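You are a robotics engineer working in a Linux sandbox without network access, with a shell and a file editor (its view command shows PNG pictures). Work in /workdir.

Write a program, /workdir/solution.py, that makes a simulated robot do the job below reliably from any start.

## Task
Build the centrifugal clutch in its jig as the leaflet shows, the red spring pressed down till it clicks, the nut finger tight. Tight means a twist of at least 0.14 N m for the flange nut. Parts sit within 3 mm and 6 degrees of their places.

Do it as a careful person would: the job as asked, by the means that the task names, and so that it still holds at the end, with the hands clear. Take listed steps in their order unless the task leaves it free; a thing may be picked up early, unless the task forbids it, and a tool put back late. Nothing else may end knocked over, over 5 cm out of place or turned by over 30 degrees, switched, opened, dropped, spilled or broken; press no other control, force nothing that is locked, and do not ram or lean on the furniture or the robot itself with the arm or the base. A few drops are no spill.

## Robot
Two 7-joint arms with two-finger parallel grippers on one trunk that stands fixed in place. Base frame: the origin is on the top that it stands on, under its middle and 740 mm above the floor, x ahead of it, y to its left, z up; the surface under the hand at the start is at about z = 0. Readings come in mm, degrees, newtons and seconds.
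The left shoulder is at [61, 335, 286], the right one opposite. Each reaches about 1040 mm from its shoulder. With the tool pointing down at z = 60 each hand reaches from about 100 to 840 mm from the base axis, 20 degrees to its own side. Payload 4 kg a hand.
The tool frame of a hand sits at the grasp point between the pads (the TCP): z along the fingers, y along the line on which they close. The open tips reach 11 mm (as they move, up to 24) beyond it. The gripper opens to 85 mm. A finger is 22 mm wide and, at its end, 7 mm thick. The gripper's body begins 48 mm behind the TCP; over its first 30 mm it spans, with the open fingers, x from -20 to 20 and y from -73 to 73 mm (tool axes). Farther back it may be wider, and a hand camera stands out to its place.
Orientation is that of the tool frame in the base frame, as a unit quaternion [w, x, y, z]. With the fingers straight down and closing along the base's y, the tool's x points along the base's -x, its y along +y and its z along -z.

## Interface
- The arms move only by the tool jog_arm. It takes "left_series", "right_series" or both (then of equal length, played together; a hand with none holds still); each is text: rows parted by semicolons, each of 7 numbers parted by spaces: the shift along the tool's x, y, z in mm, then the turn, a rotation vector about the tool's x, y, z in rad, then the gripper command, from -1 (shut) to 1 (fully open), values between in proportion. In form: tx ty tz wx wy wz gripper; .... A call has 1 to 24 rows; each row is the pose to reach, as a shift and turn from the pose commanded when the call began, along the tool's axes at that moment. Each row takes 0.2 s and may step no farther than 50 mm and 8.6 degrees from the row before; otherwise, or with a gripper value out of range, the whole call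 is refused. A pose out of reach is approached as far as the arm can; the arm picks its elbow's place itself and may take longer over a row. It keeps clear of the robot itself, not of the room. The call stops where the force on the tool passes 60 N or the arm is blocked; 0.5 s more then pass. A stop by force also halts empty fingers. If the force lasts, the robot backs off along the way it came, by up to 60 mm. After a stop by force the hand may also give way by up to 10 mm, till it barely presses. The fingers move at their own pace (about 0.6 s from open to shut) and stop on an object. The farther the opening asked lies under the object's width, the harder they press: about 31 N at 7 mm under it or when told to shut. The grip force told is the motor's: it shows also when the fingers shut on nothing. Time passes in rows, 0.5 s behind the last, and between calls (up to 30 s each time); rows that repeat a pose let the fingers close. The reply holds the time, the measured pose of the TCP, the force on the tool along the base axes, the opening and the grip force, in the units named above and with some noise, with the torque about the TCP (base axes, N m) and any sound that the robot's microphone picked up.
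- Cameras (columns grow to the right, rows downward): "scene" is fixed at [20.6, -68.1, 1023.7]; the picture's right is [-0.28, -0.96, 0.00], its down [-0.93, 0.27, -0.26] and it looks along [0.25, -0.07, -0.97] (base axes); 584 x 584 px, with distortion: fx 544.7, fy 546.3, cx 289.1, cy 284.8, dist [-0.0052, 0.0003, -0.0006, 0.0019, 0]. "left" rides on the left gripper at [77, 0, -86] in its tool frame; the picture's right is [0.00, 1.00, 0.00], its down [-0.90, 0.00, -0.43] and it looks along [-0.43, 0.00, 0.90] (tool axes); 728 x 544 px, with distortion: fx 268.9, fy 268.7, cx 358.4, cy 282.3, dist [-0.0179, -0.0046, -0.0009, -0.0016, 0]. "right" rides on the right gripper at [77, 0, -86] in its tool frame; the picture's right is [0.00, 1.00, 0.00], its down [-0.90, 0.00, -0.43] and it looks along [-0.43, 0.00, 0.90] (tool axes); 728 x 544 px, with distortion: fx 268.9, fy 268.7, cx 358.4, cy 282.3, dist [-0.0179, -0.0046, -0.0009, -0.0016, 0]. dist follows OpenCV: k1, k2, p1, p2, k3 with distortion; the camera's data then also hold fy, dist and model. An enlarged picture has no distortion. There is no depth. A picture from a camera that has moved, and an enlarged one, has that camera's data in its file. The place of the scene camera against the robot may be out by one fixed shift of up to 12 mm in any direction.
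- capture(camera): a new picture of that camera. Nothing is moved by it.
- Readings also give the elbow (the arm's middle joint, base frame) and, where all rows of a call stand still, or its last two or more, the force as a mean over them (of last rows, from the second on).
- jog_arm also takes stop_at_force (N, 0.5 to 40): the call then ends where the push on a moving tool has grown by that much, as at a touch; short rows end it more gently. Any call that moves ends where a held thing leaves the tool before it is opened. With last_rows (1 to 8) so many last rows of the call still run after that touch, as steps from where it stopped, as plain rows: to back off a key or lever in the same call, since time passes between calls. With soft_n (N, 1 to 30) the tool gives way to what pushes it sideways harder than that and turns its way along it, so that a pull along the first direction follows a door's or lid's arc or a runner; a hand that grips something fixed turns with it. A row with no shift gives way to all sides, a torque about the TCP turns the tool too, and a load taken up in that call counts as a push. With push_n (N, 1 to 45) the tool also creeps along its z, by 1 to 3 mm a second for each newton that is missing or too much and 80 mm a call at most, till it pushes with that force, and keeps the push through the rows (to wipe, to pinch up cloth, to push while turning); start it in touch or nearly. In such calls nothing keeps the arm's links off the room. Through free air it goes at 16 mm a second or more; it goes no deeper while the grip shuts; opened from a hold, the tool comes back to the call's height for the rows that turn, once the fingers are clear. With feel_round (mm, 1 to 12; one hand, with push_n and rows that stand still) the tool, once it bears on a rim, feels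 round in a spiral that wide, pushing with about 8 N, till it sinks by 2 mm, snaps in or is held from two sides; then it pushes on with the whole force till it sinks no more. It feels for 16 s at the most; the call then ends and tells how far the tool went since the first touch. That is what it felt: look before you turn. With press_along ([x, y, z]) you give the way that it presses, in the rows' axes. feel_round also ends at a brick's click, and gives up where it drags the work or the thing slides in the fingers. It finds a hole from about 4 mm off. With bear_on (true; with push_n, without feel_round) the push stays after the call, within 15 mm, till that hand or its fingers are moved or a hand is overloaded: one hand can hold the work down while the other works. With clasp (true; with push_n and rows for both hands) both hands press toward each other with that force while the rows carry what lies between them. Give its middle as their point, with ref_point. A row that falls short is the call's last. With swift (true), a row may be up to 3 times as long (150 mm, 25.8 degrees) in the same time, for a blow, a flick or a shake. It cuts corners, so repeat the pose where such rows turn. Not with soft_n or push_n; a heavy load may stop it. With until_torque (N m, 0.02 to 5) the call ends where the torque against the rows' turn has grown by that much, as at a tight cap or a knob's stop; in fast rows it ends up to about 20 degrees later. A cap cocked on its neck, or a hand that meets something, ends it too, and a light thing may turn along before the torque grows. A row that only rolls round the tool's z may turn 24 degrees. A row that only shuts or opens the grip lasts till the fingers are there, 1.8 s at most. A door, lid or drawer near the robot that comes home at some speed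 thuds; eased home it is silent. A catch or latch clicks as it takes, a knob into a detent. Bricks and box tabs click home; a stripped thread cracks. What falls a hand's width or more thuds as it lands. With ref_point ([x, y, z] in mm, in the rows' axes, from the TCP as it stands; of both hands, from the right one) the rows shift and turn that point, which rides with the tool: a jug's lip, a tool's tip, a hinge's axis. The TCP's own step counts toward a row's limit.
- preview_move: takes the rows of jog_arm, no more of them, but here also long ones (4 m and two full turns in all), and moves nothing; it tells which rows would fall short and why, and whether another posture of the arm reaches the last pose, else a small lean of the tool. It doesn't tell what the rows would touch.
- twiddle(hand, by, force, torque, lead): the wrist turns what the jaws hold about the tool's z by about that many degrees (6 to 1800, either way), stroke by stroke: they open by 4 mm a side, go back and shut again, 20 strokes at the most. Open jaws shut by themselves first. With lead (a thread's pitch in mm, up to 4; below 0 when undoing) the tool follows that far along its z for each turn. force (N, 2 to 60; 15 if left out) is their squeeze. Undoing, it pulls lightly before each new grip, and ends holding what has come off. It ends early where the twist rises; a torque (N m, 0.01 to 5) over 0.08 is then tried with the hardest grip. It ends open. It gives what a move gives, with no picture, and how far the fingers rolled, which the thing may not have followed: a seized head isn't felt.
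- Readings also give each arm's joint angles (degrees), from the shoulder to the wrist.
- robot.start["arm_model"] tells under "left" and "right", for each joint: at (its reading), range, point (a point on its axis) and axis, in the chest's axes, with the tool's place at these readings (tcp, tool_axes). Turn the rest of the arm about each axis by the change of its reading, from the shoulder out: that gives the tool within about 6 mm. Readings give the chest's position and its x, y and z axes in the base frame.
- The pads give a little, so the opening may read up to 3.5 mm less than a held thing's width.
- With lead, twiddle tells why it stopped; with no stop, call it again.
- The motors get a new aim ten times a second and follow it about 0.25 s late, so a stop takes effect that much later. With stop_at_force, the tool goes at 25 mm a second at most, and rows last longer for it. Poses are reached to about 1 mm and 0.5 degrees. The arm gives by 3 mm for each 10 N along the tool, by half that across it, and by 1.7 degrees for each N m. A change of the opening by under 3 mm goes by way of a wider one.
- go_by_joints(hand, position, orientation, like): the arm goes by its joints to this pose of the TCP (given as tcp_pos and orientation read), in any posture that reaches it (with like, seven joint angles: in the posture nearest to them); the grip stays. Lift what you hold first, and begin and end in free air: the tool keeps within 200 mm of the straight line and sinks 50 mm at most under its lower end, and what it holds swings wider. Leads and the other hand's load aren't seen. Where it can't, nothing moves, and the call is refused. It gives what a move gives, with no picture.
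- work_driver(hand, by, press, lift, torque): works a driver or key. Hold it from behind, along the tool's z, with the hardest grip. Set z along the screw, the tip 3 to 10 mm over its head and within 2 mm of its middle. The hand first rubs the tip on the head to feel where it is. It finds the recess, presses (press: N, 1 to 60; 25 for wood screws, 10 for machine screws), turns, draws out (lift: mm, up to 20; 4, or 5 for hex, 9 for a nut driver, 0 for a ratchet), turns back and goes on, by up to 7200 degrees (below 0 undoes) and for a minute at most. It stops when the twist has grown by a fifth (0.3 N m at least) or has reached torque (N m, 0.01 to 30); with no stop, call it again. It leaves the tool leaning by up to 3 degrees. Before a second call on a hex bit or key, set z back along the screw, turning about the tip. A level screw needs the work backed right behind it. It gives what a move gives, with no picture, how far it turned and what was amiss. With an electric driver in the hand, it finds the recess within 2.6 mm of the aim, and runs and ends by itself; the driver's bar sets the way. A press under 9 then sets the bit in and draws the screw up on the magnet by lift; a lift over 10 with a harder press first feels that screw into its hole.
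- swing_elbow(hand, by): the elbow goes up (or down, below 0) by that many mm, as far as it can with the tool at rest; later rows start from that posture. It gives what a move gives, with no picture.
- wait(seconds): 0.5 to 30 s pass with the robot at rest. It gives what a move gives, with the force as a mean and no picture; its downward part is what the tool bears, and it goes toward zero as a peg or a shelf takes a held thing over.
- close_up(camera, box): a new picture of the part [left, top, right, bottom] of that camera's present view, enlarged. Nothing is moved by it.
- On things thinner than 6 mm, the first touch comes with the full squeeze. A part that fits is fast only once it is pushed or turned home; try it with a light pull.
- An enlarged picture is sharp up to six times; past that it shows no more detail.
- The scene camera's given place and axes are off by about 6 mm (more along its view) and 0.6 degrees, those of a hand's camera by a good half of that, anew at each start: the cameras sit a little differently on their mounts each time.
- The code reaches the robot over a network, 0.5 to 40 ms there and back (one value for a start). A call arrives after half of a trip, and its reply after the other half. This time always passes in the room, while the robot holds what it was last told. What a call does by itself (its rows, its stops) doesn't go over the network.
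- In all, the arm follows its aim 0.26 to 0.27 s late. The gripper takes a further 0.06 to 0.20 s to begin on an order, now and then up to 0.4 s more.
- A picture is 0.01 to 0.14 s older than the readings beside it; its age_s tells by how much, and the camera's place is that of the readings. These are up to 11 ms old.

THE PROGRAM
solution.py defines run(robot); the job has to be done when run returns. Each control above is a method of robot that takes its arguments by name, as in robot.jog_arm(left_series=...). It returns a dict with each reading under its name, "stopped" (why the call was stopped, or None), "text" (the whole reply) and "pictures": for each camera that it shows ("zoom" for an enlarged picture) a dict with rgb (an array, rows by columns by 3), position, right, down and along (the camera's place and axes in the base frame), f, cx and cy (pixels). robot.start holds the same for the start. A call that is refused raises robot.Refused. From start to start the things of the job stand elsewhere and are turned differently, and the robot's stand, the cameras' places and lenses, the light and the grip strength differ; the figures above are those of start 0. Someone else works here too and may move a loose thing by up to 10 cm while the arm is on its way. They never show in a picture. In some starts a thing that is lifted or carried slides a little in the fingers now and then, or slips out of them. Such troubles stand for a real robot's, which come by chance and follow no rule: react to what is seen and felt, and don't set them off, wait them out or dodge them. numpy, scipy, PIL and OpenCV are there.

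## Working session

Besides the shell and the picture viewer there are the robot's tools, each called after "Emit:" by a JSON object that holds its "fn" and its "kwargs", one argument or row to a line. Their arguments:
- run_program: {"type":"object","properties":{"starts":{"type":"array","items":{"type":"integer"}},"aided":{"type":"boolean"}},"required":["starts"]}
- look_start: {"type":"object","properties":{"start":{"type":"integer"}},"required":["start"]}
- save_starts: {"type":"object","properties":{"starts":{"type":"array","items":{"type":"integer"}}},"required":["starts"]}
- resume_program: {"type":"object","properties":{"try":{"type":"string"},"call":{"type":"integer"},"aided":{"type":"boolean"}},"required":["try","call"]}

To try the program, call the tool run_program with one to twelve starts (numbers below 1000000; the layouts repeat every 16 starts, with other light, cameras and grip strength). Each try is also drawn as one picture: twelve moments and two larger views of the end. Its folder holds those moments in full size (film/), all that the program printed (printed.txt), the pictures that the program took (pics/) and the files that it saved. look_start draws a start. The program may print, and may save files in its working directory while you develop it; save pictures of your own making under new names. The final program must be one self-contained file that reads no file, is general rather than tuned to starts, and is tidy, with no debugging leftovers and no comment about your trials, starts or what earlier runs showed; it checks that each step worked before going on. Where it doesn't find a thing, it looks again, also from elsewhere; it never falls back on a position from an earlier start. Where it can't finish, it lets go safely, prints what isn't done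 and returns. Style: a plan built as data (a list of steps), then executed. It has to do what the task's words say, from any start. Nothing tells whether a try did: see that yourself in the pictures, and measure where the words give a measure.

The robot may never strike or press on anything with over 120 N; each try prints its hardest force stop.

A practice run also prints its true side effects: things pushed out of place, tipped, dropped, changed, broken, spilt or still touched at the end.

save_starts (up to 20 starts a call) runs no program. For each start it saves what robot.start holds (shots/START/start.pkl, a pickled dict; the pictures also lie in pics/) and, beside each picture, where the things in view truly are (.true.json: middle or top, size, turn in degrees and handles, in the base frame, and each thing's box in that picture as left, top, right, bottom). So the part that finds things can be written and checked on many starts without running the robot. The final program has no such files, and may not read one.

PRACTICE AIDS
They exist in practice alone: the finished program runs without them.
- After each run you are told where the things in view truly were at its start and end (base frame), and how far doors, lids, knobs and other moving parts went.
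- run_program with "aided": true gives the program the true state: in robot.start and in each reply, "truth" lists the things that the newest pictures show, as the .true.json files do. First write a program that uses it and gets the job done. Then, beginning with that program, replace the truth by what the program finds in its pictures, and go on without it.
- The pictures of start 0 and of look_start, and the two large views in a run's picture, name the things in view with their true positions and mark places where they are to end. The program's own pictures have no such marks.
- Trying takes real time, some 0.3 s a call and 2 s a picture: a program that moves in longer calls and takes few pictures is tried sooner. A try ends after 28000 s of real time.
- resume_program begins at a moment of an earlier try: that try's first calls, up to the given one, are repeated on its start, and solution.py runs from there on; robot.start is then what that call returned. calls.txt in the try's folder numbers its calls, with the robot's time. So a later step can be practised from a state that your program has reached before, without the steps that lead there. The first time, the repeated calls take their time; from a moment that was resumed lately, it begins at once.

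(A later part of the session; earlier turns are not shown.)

```bash
cd /workdir; wc -l dev/p*.py; cat dev/p6_arm.py dev/p7_room.py
```

```text
    93 dev/p1_geo.py
   125 dev/p2_shape.py
   127 dev/p3_parts.py
   170 dev/p4_view.py
   208 dev/p5_find.py
   279 dev/p6_arm.py
   157 dev/p7_room.py
   138 dev/p8_job.py
   243 dev/p90_things.py
   374 dev/p91_hands.py
   233 dev/p92_build.py
  2147 total


# ---------------------------------------------------------------- arms

DOWN = pose(rotation=np.diag([-1.0, 1.0, -1.0]))
OPEN = 85.0


def tool_pose(position, yaw, lean=(0, 0, 0)):
    """The tool pointing down, turned by yaw about the vertical and then leant by a rotation vector."""
    return pose(position) @ twist(np.r_[0, 0, 0, np.radians(lean)]) @ turn(Z, yaw) @ DOWN


def yaw_and_lean(tool):
    lean = swing(-Z, tool[:3, 2])
    return heading(-(inverse(lean) @ tool)[:3, 0]), np.degrees(untwist(lean)[3:])


def tip_depth(opening):
    """How far the finger tips reach beyond the TCP; they move on an arc."""
    return 24.3 - 57.15 + np.sqrt(57.15 ** 2 - (opening / 2 - 5.5) ** 2)


@functools.lru_cache(maxsize=8)
def hand_shape(opening):
    """What of the fingers may stand between the hand's camera and a part."""
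    shape, tip = Shape(), tip_depth(opening)
    for side in (-1, 1):
        for half_width, thickness, back, front in ((11.5, 8.5, 24, -0.5), (14, 20, 40, 24), (20, 31, 60, 40)):
            across = sorted(side * (opening / 2 + np.array([-1, thickness])))
            shape.prism(rectangle(-half_width, half_width, *across), tip - back, tip - front, drawn=False)
    return shape.prism(rectangle(-38, 38, -45, 45), -70, -55, drawn=False).build()


@functools.lru_cache(maxsize=64)
def hand_points(opening):
    """Points on the hand and wrist in the tool's frame, each with the room that it needs around it."""
    tip, inner, rows = tip_depth(opening), opening / 2, []
    for back, half_width, thickness, room in ((0, 11, 7, 0.3), (6, 11, 7, 0.3), (14, 11, 8, 0.5), (25, 13, 13, 1.5),
                                              (38, 19, 22, 3), (52, 20, 31, 4)):
        rows += [(x, side * (inner + y), tip - back, room) for side in (-1, 1)
                 for x in np.linspace(-half_width, half_width, 5) for y in (0, thickness / 2, thickness)]
    rows += [(x, y, -56, 10) for x in (-14, 0, 14) for y in np.linspace(-54, 54, 8)]
    rows += [(0, y, -80, 25) for y in (-45, 45)] + [(x, 0, -80, 25) for x in (-20, 0, 20)]
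    rows += [(x, y, z, 9) for x, z in ((58, -90), (80, -80), (99, -72), (108, -98)) for y in (-22, 0, 22)]
    rows += [(50, y, -160, 35) for y in (-25, 25)] + [(0, 0, -z, 54) for z in range(115, 320, 40)]
    return np.array(rows, float)


def zyz(rotation):
    return np.degrees([np.arctan2(rotation[1, 2], rotation[0, 2]), np.arccos(np.clip(rotation[2, 2], -1, 1)),
                       np.arctan2(rotation[2, 1], -rotation[2, 0])])


class Trouble(Exception):
    """Something didn't go as it should, but may be tried again."""


class Lost(Exception):
    """The job can't be finished."""


class Link:
    """The robot with its newest readings. `latched`: the last catch to be heard snapped in, and didn't pop out."""

    def __init__(self, robot):
        self.robot, self.Refused = robot, robot.Refused
        self.readings = dict(robot.start)
        self.latched = False

    def call(self, name, **arguments):
        reply = getattr(self.robot, name)(**arguments)
        self.readings.update(reply)
        for sound in re.findall("snap|click|pop", " ".join(re.findall("heard.*", reply["text"]))):
            self.latched = sound != "pop"
        return reply


class Arm:
    def __init__(self, link, name):
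        self.link, self.name = link, name
        model = link.readings["arm_model"][name]
        joints = np.array(model["point"]) + link.readings["chest position"]
        self.sense = -np.sign(model["axis"][0][2])
        self.ranges = np.array(model["range"])
        self.shoulder = np.r_[joints[0, :2], joints[1, 2]]
        self.upper, self.fore = norm(joints[3] - joints[1]), norm(joints[5] - joints[3])
        self.hand = norm(np.array(model["tcp"]) - model["point"][5])
        self.lens = link.readings["pictures"][name]
        self.told_mount = inverse(self.pose) @ View(self.lens).pose
        self.lever = self.told_mount[:3, :3].T @ self.told_mount[:3, 3]
        self.correction, self.usable = np.eye(4), True
        self.home = self.pose
        self.grip = OPEN

    def reading(self, key):
        return self.link.readings[f"{self.name}_{key}"]

    @property
    def pose(self):
        w, x, y, z = self.reading("orientation")
        return pose(self.reading("tcp_pos"), Rotation.from_quat([x, y, z, w]).as_matrix())

    @property
    def opening(self):
        return self.reading("grip_width")

    @property
    def away(self):
        return norm(np.subtract(self.reading("tcp_pos"), self.home[:3, 3])) > 15

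    @property
    def wound_up(self):
        """Whether the upper arm or the forearm has rolled far from the posture with which the ways are planned."""
        found = self.posture(self.pose)
        return found is not None and np.abs(found[0] - self.reading("joint angles"))[[2, 4]].max() > 80

    @property
    def mount(self):
        return self.told_mount @ self.correction

    def wrist(self, tool):
        return tool[:3, 3] - self.hand * tool[:3, 2]

    def posture(self, tool):
        """Joint angles and the elbow's place for this tool pose with the elbow on top; None out of reach."""
        span = self.wrist(tool) - self.shoulder
        length = norm(span)
        if not abs(self.upper - self.fore) < length < self.upper + self.fore:
            return None
        along = span / length
        hinge = unit(np.cross(Z, along))
        ahead = (self.upper ** 2 - self.fore ** 2 + length ** 2) / (2 * length)
        upper = ahead * along + np.sqrt(self.upper ** 2 - ahead ** 2) * np.cross(along, hinge)
        fore = unit(span - upper)
        bend = angle_between(upper, fore)
        forearm = np.c_[np.cross(hinge, fore), hinge, fore]
        roll, nod, spin = zyz(forearm.T @ tool[:3, :3] @ np.diag([-1.0, -1.0, 1.0]))
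        if abs(roll) > 110:
            roll, nod, spin = wrap(roll + 180), -nod, wrap(spin + 180)
        pitch = angle_between(Z, fore) * np.sign(fore @ np.cross(hinge, Z)) - bend
        angles = [-self.sense * heading(span), wrap(pitch), 0, bend, self.sense * roll, nod, self.sense * spin]
        return np.array(angles), self.shoulder + upper

    def slack(self, tool):
        """How many degrees the joint nearest to its end has to spare, less what it should keep."""
        found = self.posture(tool)
        if found is None:
            return -90.0
        spare = np.minimum(found[0] - self.ranges[:, 0], self.ranges[:, 1] - found[0])
        keep = [10, 10, 0, 3 if found[0][3] > 90 else 16, 10, 5, 20]
        return float((spare - keep).min())

    def balls(self, tool):
        """Balls, as rows of middle and radius, that enclose the forearm and the hand with the tool at this pose."""
        found = self.posture(tool)
        chain = [found[1] if found else self.reading("elbow"), self.wrist(tool), apply(tool, (0, 0, -110))]
        links = np.vstack([np.linspace(a, b, 7) for a, b in zip(chain, chain[1:])])
        hand = apply(tool, [(0, -35, -50), (0, 35, -50), (0, -35, -5), (0, 35, -5), (80, 0, -90)])
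        return np.r_[np.c_[links, np.full(len(links), 62)], np.c_[hand, np.full(len(hand), 48)]]

    def sweep(self, start, goal):
        """Poses from start to goal on which the wrist goes round the shoulder and the roll stays in its range."""
        ends = []
        for tool in (start, goal):
            span = self.wrist(tool) - self.shoulder
            yaw, lean = yaw_and_lean(tool)
            roll = (yaw - heading(span)) % 360
            found = self.posture(tool)
            if found:
                roll += 360 * round((180 - self.sense * (found[0][6] + found[0][4]) - roll) / 360)
            ends.append(np.r_[norm(span[:2]), heading(span), tool[2, 3], roll, lean])
        count = int(max(norm(goal[:3, 3] - start[:3, 3]) / 30, abs(ends[1][3] - ends[0][3]) / 7,
                        norm(ends[1][4:] - ends[0][4:]) / 5)) + 1
        path = []
        for radius, bearing, height, roll, *lean in np.linspace(*ends, count + 1)[1:]:
            tool = tool_pose((0, 0, height), bearing + roll, lean)
            tool[:2, 3] = self.shoulder[:2] + polar(radius, bearing) + self.hand * tool[:2, 2]
            path.append(tool)
        return path

    def aimed(self, point, roll, tilt, distance, above=0.0):
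        """The tool pose at which the camera has a point `above` degrees over the middle of its picture.
        Roll counts from the bearing of the point; at a tilt of 25 the camera looks straight down."""
        tool = turn(Z, heading(point - self.shoulder) + roll) @ turn(Y, tilt) @ DOWN
        return pose(point - apply(tool @ self.mount @ turn(X, above), distance * Z)) @ tool

    def series(self, rows):
        command = 2 * self.grip / OPEN - 1
        return {f"{self.name}_series": ";".join(" ".join(f"{v:.5f}" for v in [*row, command]) for row in rows)}

    def jog(self, rows, **options):
        return self.link.call("jog_arm", **self.series(rows), **options)

    def follow(self, path, pace=45.0, rest=0, **options):
        """Moves through poses by at most `pace` mm a row; gives why the arm was stopped, if it was."""
        path = list(path)
        while path:
            back, rows, last = inverse(self.pose), [], np.zeros(6)
            while path and len(rows) < 24 - rest:
                row = untwist(back @ path[0])
                if norm(row[3:]) > 2.6 and rows:
                    break
                count = int(max(norm(row[:3] - last[:3]) / pace, np.degrees(norm(row[3:] - last[3:])) / 8.3)) + 1
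                last = last + (row - last) / count
                rows.append(last)
                if count == 1:
                    path.pop(0)
            reply = self.jog(rows + [last] * (0 if path else rest), **options)
            if reply["stopped"]:
                return reply["stopped"]
        return None

    def go_exactly(self, tool):
        """Moves straight to a pose, and takes out what is left of the way without chasing the arm's own scatter."""
        stopped = self.follow([tool], pace=12, rest=1)
        for _ in range(4):
            miss = untwist(inverse(self.pose) @ tool)
            if stopped or (norm(miss[:3]) < 0.65 and np.degrees(norm(miss[3:])) < 0.5):
                break
            stopped = self.jog([0.65 * miss] * 2)["stopped"]
        if stopped:
            raise Trouble(f"the {self.name} arm was stopped: {stopped}")

    def feel_way(self, move, force, pace=2.2):
        """Shifts the tool slowly by a vector in the base frame; tells whether it touched something on the way."""
        move = self.pose[:3, :3].T @ move
        count = min(24, int(norm(move) / pace) + 1)
        reply = self.jog([np.r_[move * k / count, 0, 0, 0] for k in range(1, count + 1)], stop_at_force=force)
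        return bool(reply["stopped"])

    def feel_round(self, width):
        """Presses straight down on what the tool touches, and feels in a spiral for a way in."""
        return self.jog([np.zeros(6)] * 2, push_n=8, press_along=(-self.pose[2, :3]).tolist(), feel_round=width)

    def set_grip(self, opening):
        self.grip = float(np.clip(opening, 0, OPEN))
        self.jog([np.zeros(6)] * 2)

    def can_follow(self, path):
        back, rows = inverse(self.pose), [np.zeros(6)]
        for tool in path:
            row = untwist(back @ tool)
            long_way = np.r_[row[:3], row[3:] - 2 * np.pi * unit(row[3:])]
            rows.append(min(row, long_way, key=lambda option: norm(option[3:] - rows[-1][3:])))
        return "every row is in reach" in self.link.call("preview_move", **self.series(rows[1:]))["text"]

    def raise_elbow(self):
        """Brings the elbow back on top if it has drifted."""
        found = self.posture(self.pose)
        if found and norm(found[1] - self.reading("elbow")) > 90:
            self.link.call("swing_elbow", hand=self.name, by=found[1][2] - self.reading("elbow")[2])

    def straighten(self):
        """Goes by the joints to the resting place, with the elbow on top; tells whether it could."""
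        x, y, z, w = Rotation.from_matrix(self.home[:3, :3]).as_quat()
        try:
            self.link.call("go_by_joints", hand=self.name, position=self.home[:3, 3].tolist(),
                           orientation=[w, x, y, z], like=self.posture(self.home)[0].tolist())
        except self.link.Refused:
            return False
        return True

    def photo(self, point, half):
        """An enlarged picture that reaches `half` mm to each side of a point."""
        local = apply(inverse(self.pose @ self.mount), point)
        flat = local[:2] / max(local[2], 1.0)
        flat *= 1 + self.lens["dist"][0] * min(flat @ flat, 3.0)
        size = np.array(self.lens["rgb"].shape[1::-1])
        reach = np.minimum(self.lens["f"] * half / max(local[2], 1.0) * size / size[1], size / 2)
        middle = np.clip(flat * self.lens["f"] + (self.lens["cx"], self.lens["cy"]), reach, size - reach)
        box = [int(v) for v in np.r_[middle - reach, middle + reach]]
        picture = self.link.call("close_up", camera=self.name, box=box)["pictures"]["zoom"]
        view = View(picture)
        view.told[:3, 3] = self.reading("tcp_pos") + view.told[:3, :3] @ self.lever
        view.pose = view.told @ self.correction
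        view.tool = view.told @ inverse(self.told_mount)
        view.screens = [(hand_shape(round(self.opening)), view.tool)]
        return view


# ---------------------------------------------------------------- the room, and ways through it

REAR = -45.0  # No camera shows what is behind the trunk, so the arms stay ahead of this.
# How the jig counts: with a margin all round; as it is, with what is built in it; by back plate and pins alone.
ROUGH, FULL, BARE = "rough", "full", "bare"


def box_distance(points, low, high):
    beyond = np.maximum(low - points, points - high)
    return np.linalg.norm(np.maximum(beyond, 0), axis=-1) + np.minimum(beyond.max(-1), 0)


def post_distance(points, posts):
    """Distance to the nearest of upright cylinders, given as rows of x, y, radius and top."""
    side = np.linalg.norm(points[:, None, :2] - posts[:, :2], axis=2) - posts[:, 2]
    above = points[:, None, 2] - posts[:, 3]
    return (np.hypot(np.maximum(side, 0), np.maximum(above, 0)) + np.minimum(np.maximum(side, above), 0)).min(1)


class Room:
    """What the arms must keep clear of. The board's frame lies on the table, its y toward the leaflet."""

    def __init__(self, arms):
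        self.arms = arms
        self.board = None
        self.leaflet = None
        self.jig = None
        self.things, self.built = [], []
        self.marks = np.zeros((0, 2))

    def other(self, arm):
        return next(other for other in self.arms if other is not arm)

    def floor(self, point):
        inside = (np.abs(apply(inverse(self.board), point)[..., :2]) < BOARD_SIZE / 2).all(-1)
        return np.where(inside, BOARD_TOP, 0.0)

    def over_jig(self, point):
        return norm(point[:2] - self.jig[:2, 3]) < 48

    def ground_distance(self, points):
        half = BOARD_SIZE / 2 + 1.5
        local = apply(inverse(self.board), points)
        return np.minimum(points[:, 2], box_distance(local, np.r_[-half, -50], np.r_[half, BOARD_TOP]))

    def leaflet_distance(self, points):
        """Distance to the leaflet, or to the wall that may stand right behind it."""
        if self.leaflet is None:
            frame, half_width = self.board @ shift(y=BOARD_SIZE[1] / 2 + 25), np.inf
        else:
            frame, half_width = self.leaflet, LEAFLET_WIDTH / 2 + 5
        along, behind, z = apply(inverse(frame), points).T
        face = unit([-LEAFLET_HEIGHT, LEAFLET_LEAN]) @ [behind, z]
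        sheet = np.maximum.reduce([np.abs(along) - half_width, face, z - LEAFLET_HEIGHT])
        return np.minimum(sheet - np.minimum(z / 15, 4), WALL_BEHIND - behind)

    def posts(self, jig=ROUGH):
        """The robot's trunk and the jig as upright cylinders."""
        posts = [(0, 0, 55, 1200), *((*arm.shoulder[:2], 50, arm.shoulder[2] + 50) for arm in self.arms)]
        if self.jig is not None:
            base = pose(self.jig[:3, 3], self.board[:3, :3])
            if jig == ROUGH:
                bulk = [(x, y, 15, 14) for x in (-33, 33) for y in (-12, 12, -25, 25)]
                bulk += [(0, 0, 42, TALL_PIN_TOP + 8), (0, 0, 22, SHOULDER), (0, 0, 12, SHAFT_TOP + 4)]
            else:
                base, bulk = self.jig, [(*polar(PIN_CIRCLE, angle), 3, TALL_PIN_TOP) for angle in THIRDS]
                bulk += [(0, 0, 36, PLATE_TOP)] + [(0, 0, 11, HUB_TOP), (0, 0, 6, SHAFT_TOP)] * (jig == FULL)
            posts += [(*apply(base, (x, y, 0))[:2], radius, base[2, 3] + top) for x, y, radius, top in bulk]
        return np.array(posts, float)

    def bulk_distance(self, points, but=(), jig=ROUGH):
        """Distance to whatever stands on the table."""
        distance = np.minimum(self.leaflet_distance(points), post_distance(points, self.posts(jig)))
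        for thing in self.things + self.built * (jig == FULL):
            if thing.solid and thing not in but:
                distance = np.minimum(distance, thing.distance(points))
        return distance

    def clearance(self, arm, tool, opening, load=None, but=(), jig=ROUGH):
        """The least room to spare round the arm, and round the points of its load, with the tool at this pose."""
        hand = hand_points(round(opening))
        points, needs = [apply(tool, hand[:, :3])], [hand[:, 3]]
        found = arm.posture(tool)
        if found:
            points.append(np.linspace(arm.wrist(tool), found[1], 5)[1:])
            needs.append(np.linspace(54, 60, 4))
        if load is not None:
            points.append(apply(tool, load))
            needs.append(np.full(len(load), 6.0))
        points, needs = np.vstack(points), np.concatenate(needs)
        other = self.other(arm)
        balls = other.balls(other.pose if arm.away and other.away else other.home)
        distances = [self.ground_distance(points), self.bulk_distance(points, but, jig), points[:, 0] - REAR,
                     (np.linalg.norm(points[:, None] - balls[:, :3], axis=2) - balls[:, 3]).min(1)]
        return float((np.min(distances, 0) - needs).min())

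    def in_sight(self, eye, point, but=(), jig=ROUGH):
        line = point + np.arange(15, norm(eye - point), 8)[:, None] * unit(eye - point)
        return self.bulk_distance(line, but, jig).min() > (4 if jig == ROUGH else -5)

    def raised(self, arm, tool, height):
        """The tool lifted to a height, and brought in or out as far as the arm needs for that."""
        if tool[2, 3] >= height:
            return tool
        outward = np.r_[unit(arm.wrist(tool)[:2] - arm.shoulder[:2]), 0]
        options = [pose(step * outward + (height - tool[2, 3]) * Z) @ tool for step in (0, -20, 20, -50, 50, -90, 90)]
        return max(options, key=lambda top: min(arm.slack(top) + 2, self.clearance(arm, top, arm.grip) - 8, 0))

    def routes(self, arm, goal, load=None, but=()):
        """Clear ways from where the tool is to the goal: the roomy ones first, and of them the lowest."""
        start, heights = arm.pose, (100, 150, 190, 250, 330)
        ups, downs = ({z: self.raised(arm, end, z) for z in heights} for end in (start, goal))
        ways = [[]] if norm(start[:2, 3] - goal[:2, 3]) < 60 else []
        ways += [[ups[a], downs[b]] for a, b in sorted(itertools.product(heights, heights), key=sum)]
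        for low, high, aside in itertools.product((100, 190), (190, 300), (0, 25, -25)):
            bearing = heading(self.board[:3, 3] - arm.shoulder) + aside
            hub = tool_pose((*arm.shoulder[:2] + polar(420, bearing), high), bearing + 180)
            ways.append([ups[low], hub, downs[190]])
        start_room, goal_room = (self.clearance(arm, tool, arm.grip, load, but) - 1 for tool in (start, goal))

        def clear(tool, room, slack):
            from_start, to_goal = (max(norm(tool[:2, 3] - end[:2, 3]) - 20, 0) / 10 for end in (start, goal))
            room = min(room, start_room + from_start, max(goal_room, -1) + to_goal)
            return arm.slack(tool) >= slack and self.clearance(arm, tool, arm.grip, load, but) >= room

        tried = set()
        for (room, slack), stops in itertools.product(((6, -3), (0, -8)), ways):
            stops = [start, *stops, goal]
            path = [tool for a, b in zip(stops, stops[1:]) if norm(a - b) > 1e-6 for tool in arm.sweep(a, b)]
            mark = np.array(path).tobytes()
            if mark not in tried and all(clear(tool, room, min(slack, arm.slack(start) - 1)) for tool in path):
                tried.add(mark)
                yield path or [goal]

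    def travel(self, arm, goal, load=None, but=(), then=()):
        """Sends the other arm home, and then drives this one to the goal."""
        other = self.other(arm)
        if other.away and not self.drive(other, other.home):
            if not (arm.away and self.drive(arm, arm.home, load) and self.drive(other, other.home)):
                raise Trouble(f"the {other.name} arm can't get out of the way")
        if load is None and arm.wound_up and (not arm.away or self.drive(arm, arm.home)):
            arm.straighten()
        return self.drive(arm, goal, load, but, then)

    def drive(self, arm, goal, load=None, but=(), then=()):
        """Takes the tool to the goal if there is a clear way from which the poses `then` can be reached too."""
        for path in itertools.islice(self.routes(arm, goal, load, but), 4):
            marks = [path[k] for k in np.unique(np.linspace(0, len(path) - 1, 18).astype(int))]
            if arm.can_follow([*marks, *then]):
                stopped = arm.follow(path, rest=2)
                if stopped:
                    raise Trouble(f"the {arm.name} arm was stopped on its way: {stopped}")
                arm.raise_elbow()
                return True
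        return False
```

```bash
cd /workdir; ls runs/023_start52 runs/023_start52/film; sed -n 84,100p runs/023_start52/calls.txt | cut -c1-1500; cat runs/023_start52/printed.txt | head -40
```

```text
runs/023_start52:
calls.txt
film
film.png
log.txt
n001_survey.jpg
n001_survey.pkl
n002_inspect_shoe.jpg
n002_inspect_shoe.pkl
n003_before_shoe.jpg
n003_before_shoe.pkl
n004_held_shoe.jpg
n004_held_shoe.pkl
n005_seated_shoe.jpg
n005_seated_shoe.pkl
n006_inspect_shoe.jpg
n006_inspect_shoe.pkl
n007_before_shoe.jpg
n007_before_shoe.pkl
n008_held_shoe.jpg
n008_held_shoe.pkl
n009_seated_shoe.jpg
n009_seated_shoe.pkl
n010_inspect_shoe.jpg
n010_inspect_shoe.pkl
n011_before_shoe.jpg
n011_before_shoe.pkl
n012_held_shoe.jpg
n012_held_shoe.pkl
n013_inspect_shoe.jpg
n013_inspect_shoe.pkl
n014_before_shoe.jpg
n014_before_shoe.pkl
n015_held_shoe.jpg
n015_held_shoe.pkl
n016_seated_shoe.jpg
n016_seated_shoe.pkl
n017_inspect_spring.jpg
n017_inspect_spring.pkl
n018_before_spring.jpg
n018_before_spring.pkl
n019_held_spring.jpg
n019_held_spring.pkl
n020_seated_spring.jpg
n020_seated_spring.pkl
n021_inspect_cover.jpg
n021_inspect_cover.pkl
n022_before_cover.jpg
n022_before_cover.pkl
n023_held_cover.jpg
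n023_held_cover.pkl
n024_seated_cover.jpg
n024_seated_cover.pkl
n025_inspect_spacer.jpg
n025_inspect_spacer.pkl
n026_before_spacer.jpg
n026_before_spacer.pkl
n027_held_spacer.jpg
n027_held_spacer.pkl
n028_seated_spacer.jpg
n028_seated_spacer.pkl
n029_inspect_bush.jpg
n029_inspect_bush.pkl
n030_before_bush.jpg
n030_before_bush.pkl
n031_held_bush.jpg
n031_held_bush.pkl
n032_seated_bush.jpg
n032_seated_bush.pkl
n033_inspect_drum.jpg
n033_inspect_drum.pkl
n034_before_drum.jpg
n034_before_drum.pkl
n035_held_drum.jpg
n035_held_drum.pkl
n036_seated_drum.jpg
n036_seated_drum.pkl
n037_inspect_washer.jpg
n037_inspect_washer.pkl
n038_before_washer.jpg
n038_before_washer.pkl
n039_held_washer.jpg
n039_held_washer.pkl
n040_seated_washer.jpg
n040_seated_washer.pkl
n041_inspect_nut.jpg
n041_inspect_nut.pkl
n042_before_nut.jpg
n042_before_nut.pkl
n043_held_nut.jpg
n043_held_nut.pkl
n044_seated_nut.jpg
n044_seated_nut.pkl
pics
printed.txt
solution.py
state0054.pkl
state0091.pkl
state0132.pkl
state0196.pkl
state0229.pkl
state0266.pkl
state0296.pkl
state0326.pkl
state0359.pkl
state0386.pkl

runs/023_start52/film:
00_0s.png
01_24s.png
02_56s.png
03_80s.png
04_141s.png
05_181s.png
06_244s.png
07_303s.png
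08_378s.png
09_467s.png
10_610s.png
11_851s.png
84 157.5 s jog_arm
85 159.0 s jog_arm
86 159.7 s preview_move
87 161.6 s jog_arm
88 161.6 s close_up
89 162.2 s preview_move
90 164.2 s jog_arm
91 164.2 s close_up
92 166.1 s preview_move
93 169.0 s jog_arm
94 169.5 s preview_move
95 170.7 s jog_arm
96 170.7 s close_up
97 171.1 s preview_move
98 173.2 s jog_arm
99 173.2 s close_up
100 181.5 s preview_move
Done: first shoe.
second shoe: the left arm was stopped on its way: stopped in row 9 (left hand): the arm was blocked (upper arm on something outside); the commanded pose is now the measured one.
Done: second shoe.
Done: third shoe.
Done: red spring.
Done: cover.
Done: spacer.
Done: bush.
Done: drum.
Done: washer.
Done: flange nut.
```

```bash
cd /workdir; cat dev/p8_job.py dev/p90_things.py
```

```text
# ---------------------------------------------------------------- getting to know the place

class Bench:
    """The robot at its bench: it knows where things are, and looks again when in doubt."""

    def __init__(self, robot):
        self.link = Link(robot)
        self.arms = [Arm(self.link, "left"), Arm(self.link, "right")]
        self.room = Room(self.arms)

    def first_look(self):
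        """Finds the board roughly, and parks the arms."""
        pictures = self.link.readings["pictures"]
        views = [View(pictures["scene"])]
        for arm in self.arms:
            views.append(View(pictures[arm.name]))
            views[-1].tool = arm.pose
        self.room.board = find_board(views)
        for yaw in (0, 90, 180) if self.room.board is None else ():
            for arm in self.arms:
                tool = tool_pose((*arm.shoulder[:2] + polar(380, -15 * arm.sense), 380), yaw * arm.sense)
                arm.follow(arm.sweep(arm.pose, tool), rest=1)
                views.append(arm.photo(apply(arm.pose, 400 * Z), 1000))
            views.append(View(self.link.call("capture", camera="scene")["pictures"]["scene"]))
            self.room.board = find_board(views)
            if self.room.board is not None:
                break
        if self.room.board is None:
            raise Trouble("the board is nowhere to be seen")
        for arm in self.arms:
            self.park(arm)

    def park(self, arm):
        """Chooses a resting place high up to the arm's own side, and goes there with the elbow on top."""
        for bearing in arm.sense * np.array([25, 10, 0, -10, -20]):
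            home = tool_pose((*arm.shoulder[:2] + polar(300, bearing), 345), bearing + 90 * arm.sense)
            if self.room.clearance(arm, home, OPEN) > 5:
                break
        arm.home = home
        if not arm.straighten():
            arm.follow(arm.sweep(arm.pose, home))
            arm.raise_elbow()

    def arms_for(self, point):
        """The usable arms, the one better placed for this point first."""
        arms = (arm for arm in self.arms if arm.usable)
        return sorted(arms, key=lambda arm: abs(norm(point[:2] - arm.shoulder[:2]) - 330) - 90 * arm.away)

    def look(self, arm, point, half, unlike=None, **sight):
        """A picture that reaches `half` mm round a point, from above or from another side than the view `unlike`;
        None if the arm finds no place for it."""
        above, nearest = (17, 370) if half > 100 else (4, 175 + half / 2)
        arm.grip, options = OPEN, []
        for roll, tilt, more in itertools.product(range(40, 321, 20), (0, -12, -25, -35, 22), (0, 55, 120, 220)):
            tool = arm.aimed(point, roll, 25 - above + tilt, nearest + more, above)
            eye = apply(tool, arm.mount[:3, 3])
            if unlike is None or angle_between(eye - point, unlike.eye - point) > 23:
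                turning = np.degrees(norm(untwist(inverse(arm.pose) @ tool)[3:]))
                options.append((more + 0.3 * turning + 2 * abs(tilt + (25 if unlike else 0)), eye, tool))
        usable = (tool for _, eye, tool in sorted(options, key=lambda option: option[0])
                  if arm.slack(tool) > 0 and (half > 100 or self.room.in_sight(eye, point, **sight))
                  and self.room.clearance(arm, tool, arm.grip) > 5)
        for tool in itertools.islice(usable, 12):
            if self.room.travel(arm, tool):
                return arm.photo(point, half)
        return None

    def two_views(self, point, half, **sight):
        """Pictures of a point from two sides, or none."""
        views = []
        for arm in self.arms_for(point):
            while view := self.look(arm, point, half, views[0] if views else None, **sight):
                views.append(view)
                if len(views) == 2:
                    return views
        return []

    def overview(self, point, half=190):
        views = (self.look(arm, point, half) for arm in self.arms_for(point))
        return next(filter(None, views), None)

    def board_tiles(self):
        tiles = [(-240, -90), (-240, 90), (0, 90), (0, -90), (240, -90), (240, 90)]
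        tiles = apply(self.room.board, np.c_[tiles, np.zeros(len(tiles))])
        return tiles if tiles[0][1] < tiles[-1][1] else tiles[::-1]

    def table_tiles(self):
        tiles = [(-330, 280), (-450, 60), (-430, -200), (-220, -280), (0, -280),
                 (220, -280), (430, -200), (450, 60), (330, 280)]
        return np.maximum(apply(self.room.board, np.c_[tiles, np.zeros(len(tiles))]), (180, -np.inf, 0))

    def learn_place(self):
        """Measures the board, the jig and the leaflet, and calibrates both hand cameras. Gives views of it all."""
        room = self.room
        self.first_look()
        for across in (0, 80, -80):
            view = self.overview(apply(room.board, (0, across, 0)), 1000)
            if view:
                room.board = fit(BOARD, room.board, [view], (12, 8, 5, 3), shifts=(30, 30, 0), turns=(0, 0, 5))
                room.jig = find_back_plate(view, room.board)
            if room.jig is not None:
                break
        else:
            raise Trouble("the back plate is not to be seen in the jig")
        for arm in self.arms_for(room.jig[:3, 3]):
            arm.usable = self.calibrate(arm)
        if not any(arm.usable for arm in self.arms):
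            raise Trouble("neither camera gets a good view of the back plate")
        views = list(filter(None, map(self.overview, self.board_tiles())))
        room.board = fit(BOARD, room.board, views, (4, 3, 2, 1.4, 1), shifts=(30, 30, 0), turns=(0, 0, 5))
        room.leaflet = find_leaflet(views, room.board)
        return views

    def calibrate(self, arm):
        """Looks at the back plate from several sides to learn how the camera sits on the hand; tells if it could."""
        room, views, places = self.room, [], []
        looks = [(70, 15, 290), (140, 0, 190), (215, 22, 200), (290, 0, 190),
                 (250, 0, 270), (180, 0, 270), (100, 0, 230)]
        if arm.sense < 0:
            looks = [(360 - roll, tilt, distance) for roll, tilt, distance in looks]
        for roll, tilt, distance in looks:
            middle = apply(room.jig, BACK_PLATE.middle)
            tool = arm.aimed(middle, roll, tilt, distance)
            if len(views) == 4 or arm.slack(tool) < 0 or not room.travel(arm, tool):
                continue
            view = arm.photo(middle, 60)
            guesses = [room.jig @ turn(Z, yaw) for yaw in ([0] if views else np.arange(-60, 60, 4))]
            place = slide_to_edges(BACK_PLATE, guesses, [view], 18)[0][1]
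            place = fit(BACK_PLATE, place, [view], COARSE + FINE, turns=(1, 1, 5))
            if agreement(BACK_PLATE, place, [view]) > 0.5:
                room.jig = levelled(pose((*place[:2, 3], BOARD_TOP), place[:3, :3]))
                views.append(view)
                places.append(levelled(place))
        if len(views) >= 3:
            arm.correction, room.jig = calibrate(views, places)
        return len(views) >= 3


# ---------------------------------------------------------------- loose things

class Thing:
    """Something loose: the part that it seems to be, how it lies, and how much it is like each kind of part."""

    def __init__(self, part, where, likeness=None, views=()):
        self.part, self.where, self.views = part, where, views
        self.likeness = likeness or {part: 1.0}
        self.solid = self.likeness[part] * part.shape.radius ** 0.5 > 1.45
        self.middle = apply(where, part.shape.middle)
        points = apply(where, np.vstack([part.shape.points, part.shape.inner_points()]))
        points = points[np.argsort(-points[:, 2])]
        tops = points[np.unique(np.round(points[:, :2] / 3.5), axis=0, return_index=True)[1]]
        self.posts = np.c_[tops[:, :2], np.full(len(tops), 2.0), tops[:, 2]]
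        self.radius = np.linalg.norm(tops[:, :2] - self.middle[:2], axis=1).max() + 2

    def hope(self, part):
        """How likely it is to be such a part."""
        return self.likeness.get(part, 0) ** 2 / self.likeness[self.part]

    def distance(self, points):
        distance = post_distance(points, np.array([[*self.middle[:2], self.radius, self.posts[:, 3].max()]]))
        near = distance < 12
        distance[near] = post_distance(points[near], self.posts)
        return distance


def resting(part, rotation, point, floor):
    """The part turned that way, with its middle over the point and its lowest corner on the floor."""
    middle = apply(rotation, part.shape.middle)
    return shift(*(point[:2] - middle[:2]), floor - apply(rotation, part.shape.corners)[:, 2].min()) @ rotation


def rest_turns(part, rests, coarseness=2.6):
    """The ways in which a part may be turned when it lies on a level floor."""
    step = np.clip(np.degrees(coarseness / part.shape.radius), 4, 12)
    for rest in rests:
        period = part.period if rest % 180 == 0 else 360
        for yaw in np.linspace(0, period, max(1, int(period / step)), endpoint=False):
            yield turn(Z, yaw) @ turn(part.hinge, rest)


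def face_up(part, where):
    if part.two_faced and where[2, 2] < 0:
        return where @ shift(z=part.height) @ turn(X, 180)
    return where


def distinct(scored, count, angle=20):
    """The best few of the scored poses that are turned differently from each other."""
    chosen = []
    for _, where in scored:
        if len(chosen) < count and all(np.degrees(norm(untwist(inverse(c) @ where)[3:])) > angle for c in chosen):
            chosen.append(where)
    return chosen


def usual_colour(logs, region, stride=5, reach=8):
    """The median of the colour logs of a region round each cell."""
    sparse = np.where(region[..., None], logs, np.nan)[::stride, ::stride]
    padded = np.pad(sparse, ((reach, reach), (reach, reach), (0, 0)), constant_values=np.nan)
    windows = np.lib.stride_tricks.sliding_window_view(padded, (2 * reach + 1,) * 2, (0, 1))[::2, ::2]
    ranked = np.sort(windows.reshape(*windows.shape[:3], -1), -1)
    median = np.take_along_axis(ranked, np.isfinite(ranked).sum(-1, keepdims=True) // 2, -1)[..., 0]
    return cv2.resize(median.astype(np.float32), logs.shape[1::-1], interpolation=cv2.INTER_NEAREST)


def colour_likeness(part, colour):
    return np.exp(-0.5 * (((colour - part.colour) / (0.6, 0.16, 0.22)) ** 2).sum(-1))


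class Overview:
    """What a picture from high up shows lying on the board and on the table round it."""
    CELL = 1.5

    def __init__(self, view, room):
        self.view, self.room = view, room
        middle = apply(inverse(room.board), view.at_height(view.size / 2, 0))[:2]
        self.low = middle - 330
        grid, logs, seen = plan_view(view, room.board, self.low, middle + 330, self.CELL, BOARD_TOP)
        self.cells = apply(room.board, np.dstack([grid, np.full(seen.shape, BOARD_TOP)]))
        coarse = self.cells[::2, ::2].reshape(-1, 3)
        hidden = coarse[:, 0] < 30
        for height in (0, 14, 30, 50, 75, 100, 150, 200, 260):
            points = coarse + (view.eye - coarse) * (height - BOARD_TOP) / (view.eye[2] - BOARD_TOP)
            hidden |= post_distance(points, room.posts()) < (25 if height > 120 else 1)
            hidden |= room.leaflet_distance(points) < 3
        hidden = hidden.reshape(self.cells[::2, ::2].shape[:2]).repeat(2, 0).repeat(2, 1)
        self.seen = seen & ~hidden[:seen.shape[0], :seen.shape[1]]
        on_board = (np.abs(grid) < BOARD_SIZE / 2).all(-1)
        usual = np.where(on_board[..., None], *(usual_colour(logs, side & self.seen) for side in (on_board, ~on_board)))
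        bright, red, blue = np.moveaxis(np.nan_to_num(logs - usual), -1, 0)
        self.odd = opened(closed(opened(self.seen & ((np.hypot(red, blue) > 0.075) | (bright > 0.3)), 2), 3), 3)
        relief = cv2.GaussianBlur(logs[..., 0], (0, 0), 1) - cv2.GaussianBlur(logs[..., 0], (0, 0), 4)
        self.marks = self.cells[on_board & self.seen & (self.odd | (np.abs(relief) > 0.05))][::5, :2]
        tone = board_colour(view, room.board)
        self.colours = None if tone is None else logs - tone

    def shows(self, thing):
        """Whether the picture has the thing's place and what is round it."""
        rim = thing.middle + np.c_[arc(0.7 * thing.radius), np.zeros(60)]
        rim = self.view.at_height(self.view.project(rim), BOARD_TOP)
        cells = np.round((apply(inverse(self.room.board), rim)[:, :2] - self.low) / self.CELL).astype(int)
        return self.seen[tuple(np.clip(cells, 0, len(self.seen) - 1).T)].mean() > 0.9

    def silhouette(self, part, where):
        middle = self.view.at_height(self.view.project(apply(where, part.shape.middle)), BOARD_TOP)
        near = np.linalg.norm(self.cells - middle, axis=2) < 1.3 * part.shape.radius
        eye, cells = apply(inverse(where), self.view.eye), apply(inverse(where), self.cells[near])
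        near[near] = part.shape.hides(cells + 40 * unit(cells - eye), eye)
        return near

    def hue_suits(self, part, where):
        covered = self.silhouette(part, where)
        return self.colours is None or colour_likeness(part, np.median(self.colours[covered], 0)) > 0.25

    def compare(self, part, patch):
        """How much a patch is like the part, with the pose that suits best and the cells that it covers."""
        middle, radius = cv2.minEnclosingCircle(self.cells[patch][:, :2].astype(np.float32))
        hued = 1.0 if self.colours is None else (colour_likeness(part, self.colours[patch]) > 0.15).mean()
        if radius < 0.45 * part.shape.radius or hued < 0.08:
            return 0.0, None, None
        floor = self.room.floor(np.r_[middle, 0])
        point = self.view.at_height(self.view.project(np.r_[middle, BOARD_TOP]), floor + part.height / 2)
        guesses = [resting(part, rotation, point, floor) for rotation in rest_turns(part, part.rests, 4)]
        reach = np.clip(radius - 0.6 * part.shape.radius, 8, 45)
        best = (0.0, None, None)
        for where in distinct(slide_to_edges(part.shape, guesses, [self.view], reach, 1.0), 2):
            where = fit(part.shape, where, [self.view], (2.0, 1.4, 1.0, 0.7), shifts=(10, 10, 1), turns=(10, 10, 20))
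            covered = self.silhouette(part, where)
            shared = covered & patch
            if shared.sum() > 20:
                score = agreement(part.shape, where, [self.view], 0.6) * shared.sum() / (covered & self.seen).sum()
                score *= (shared.sum() / patch.sum()) ** 0.4
                if self.colours is not None:
                    score *= 0.2 + 0.8 * colour_likeness(part, np.median(self.colours[shared], 0))
                best = max(best, (1.5 * score, where, covered), key=lambda found: found[0])
        return best

    def things(self, parts):
        things, todo = [], patches(self.odd, 45)
        while todo and len(things) < 25:
            patch = todo.pop(0)
            found = {}
            for part in sorted(parts, key=lambda part: -part.shape.radius):
                if not any(found[kind][0] > 0.4 and kind.shape.radius > 2 * part.shape.radius for kind in found):
                    found[part] = self.compare(part, patch)
            part = max(found, key=lambda part: found[part][0])
            score, where, covered = found[part]
            if score > 0.04:
                things.append(Thing(part, where, {kind: found[kind][0] for kind in found if found[kind][0] > 0.04}))
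                todo += patches(opened(patch & (cv2.dilate(covered.astype(np.uint8), disc(7)) == 0), 3), 60)
        return things


def likely_places(part, point, views, reach, count):
    """The places at which all views best suggest the part's middle, with their scores. They lie within reach of
    the point, and up to 15 mm over or under it."""
    shape = part.shape
    guesses = [pose(point - apply(rotation, shape.middle)) @ rotation for rotation in rest_turns(part, part.rests, 4)]
    grid = point + np.mgrid[-reach:reach:1.5, -reach:reach:1.5, -15:15:1.5].T.reshape(20, -1, 3)
    total = np.zeros(grid.shape[:2])
    for view in views:
        edges = EdgeMap(view, point, 1.3 * shape.radius + reach + 22, 1.0)
        scores = np.max([edges.scores(shape, where, reach + 10) for where in guesses], 0)
        total += view.sample(scores, (view.project(grid) - view.project(point)) * edges.factor + len(scores) // 2)
    for _ in range(count):
        place = grid.reshape(-1, 3)[total.argmax()]
        yield total.max(), place
        total[np.linalg.norm(grid - place, axis=2) < 14] = 0


def recognise(part, point, floor, views, reach=14):
    """How well the part suits the pictures near a point, and at which pose."""
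    shape, best = part.shape, (0.0, None)

    def refine(scored, count):
        fitted = [fit(shape, where, views, (1.4, 1.0, 0.7, 0.5, 0.35)) for where in distinct(scored, count)]
        return max([best, *((agreement(shape, where, views), where) for where in fitted)], key=lambda pair: pair[0])

    guesses = [resting(part, rotation, point, floor) for rotation in rest_turns(part, part.rests)]
    level = slide_to_edges(shape, guesses, views, reach)
    best = refine(level, 3)
    if level and best[0] < 0.66:
        leans = [turn(np.r_[polar(1, way), 0], lean) for way in range(0, 360, 45) for lean in (14, 28)]
        guesses = [resting(part, lean @ turn(Z, yaw) @ pose(rotation=where[:3, :3]), point, floor)
                   for where in distinct(level, 3) for lean in leans for yaw in ((-6, 0, 6) if part.period else (0,))]
        best = refine(slide_to_edges(shape, guesses, views, reach), 4)
    if best[1] is None:
        return best
    if tilt_of(best[1]) > 45:
        lying, middle = pose(rotation=best[1][:3, :3]), apply(best[1], shape.middle)
        mirrors = [resting(part, turn(Z, yaw) @ lying @ turn(part.hinge, flip), middle + (*aside, 0), floor)
                   for yaw in (0, 180) for flip in (0, 180) for aside in np.outer((-6, 0, 6), lying[:2, 2])]
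        for where in mirrors:
            best = refine([(0, fit(shape, where, views, COARSE, shifts=(5, 5, 0.5), turns=(2, 2, 5)))], 1)
    where = fit(shape, best[1], views)
    return agreement(shape, where, views), face_up(part, where)


def trued(part, where, views):
    """A part that lies nearly level is taken to lie quite level."""
    if tilt_of(where) > 3.5:
        return where
    middle = shift(*apply(where, part.shape.middle))
    return fit(part.shape, middle @ swing(where[:3, 2], Z) @ inverse(middle) @ where, views, FINE[2:], turns=(0, 0, 10))


# ---------------------------------------------------------------- ways to hold a part

@dataclass
class Grip:
    """`tool` is the tool's pose in the part's frame when the fingers have closed."""
    pinch: Pinch
    tool: np.ndarray
    cost: float


def grip_of(pinch, lean=0.0, aside=0.0, shallower=0.0):
    tool = pose(pinch.point) @ turn(Z, pinch.heading - 90) @ DOWN @ turn(Y, lean)
    return tool @ shift(x=pinch.aside + aside, z=pinch.depth - shallower - tip_depth(pinch.width))


def fitting_grips(part):
    shallower = (0, 1.8, 3.4) if part.thin else (0, 0.6, 1.2, 1.8)
    return [Grip(pinch, grip_of(pinch, lean, shallower=less), 12 * less + 7 * abs(lean))
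            for pinch in part.pinches if pinch.for_fitting for lean in part.leans for less in shallower]


def other_grips(part, where):
    """Grips from any side that come from above and touch the part with the pads alone."""
    grips, shallower = [], (0, 1.8, 3.4) if part.thin else (0, 1.2, -2)
    for pinch, lean in itertools.product(part.pinches, range(-180, 180, 10)):
        slant = angle_between((where @ grip_of(pinch, lean))[:3, 2], -Z)
        for aside, less in itertools.product((0, -4, 4, -7, 7), shallower) if slant < 62 else ():
            tool = grip_of(pinch, lean, aside - pinch.aside, less)
            x, y, z = apply(inverse(tool), part.shape.points).T
            if not ((np.abs(x) < 11) & (np.abs(y) > pinch.width / 2 + 1.6) & (z < tip_depth(pinch.width))).any():
                cost = 0.3 * slant + 2 * abs(aside) + 4 * abs(less) + 20 * (not pinch.for_fitting)
                grips.append(Grip(pinch, tool, cost))
    return grips
```

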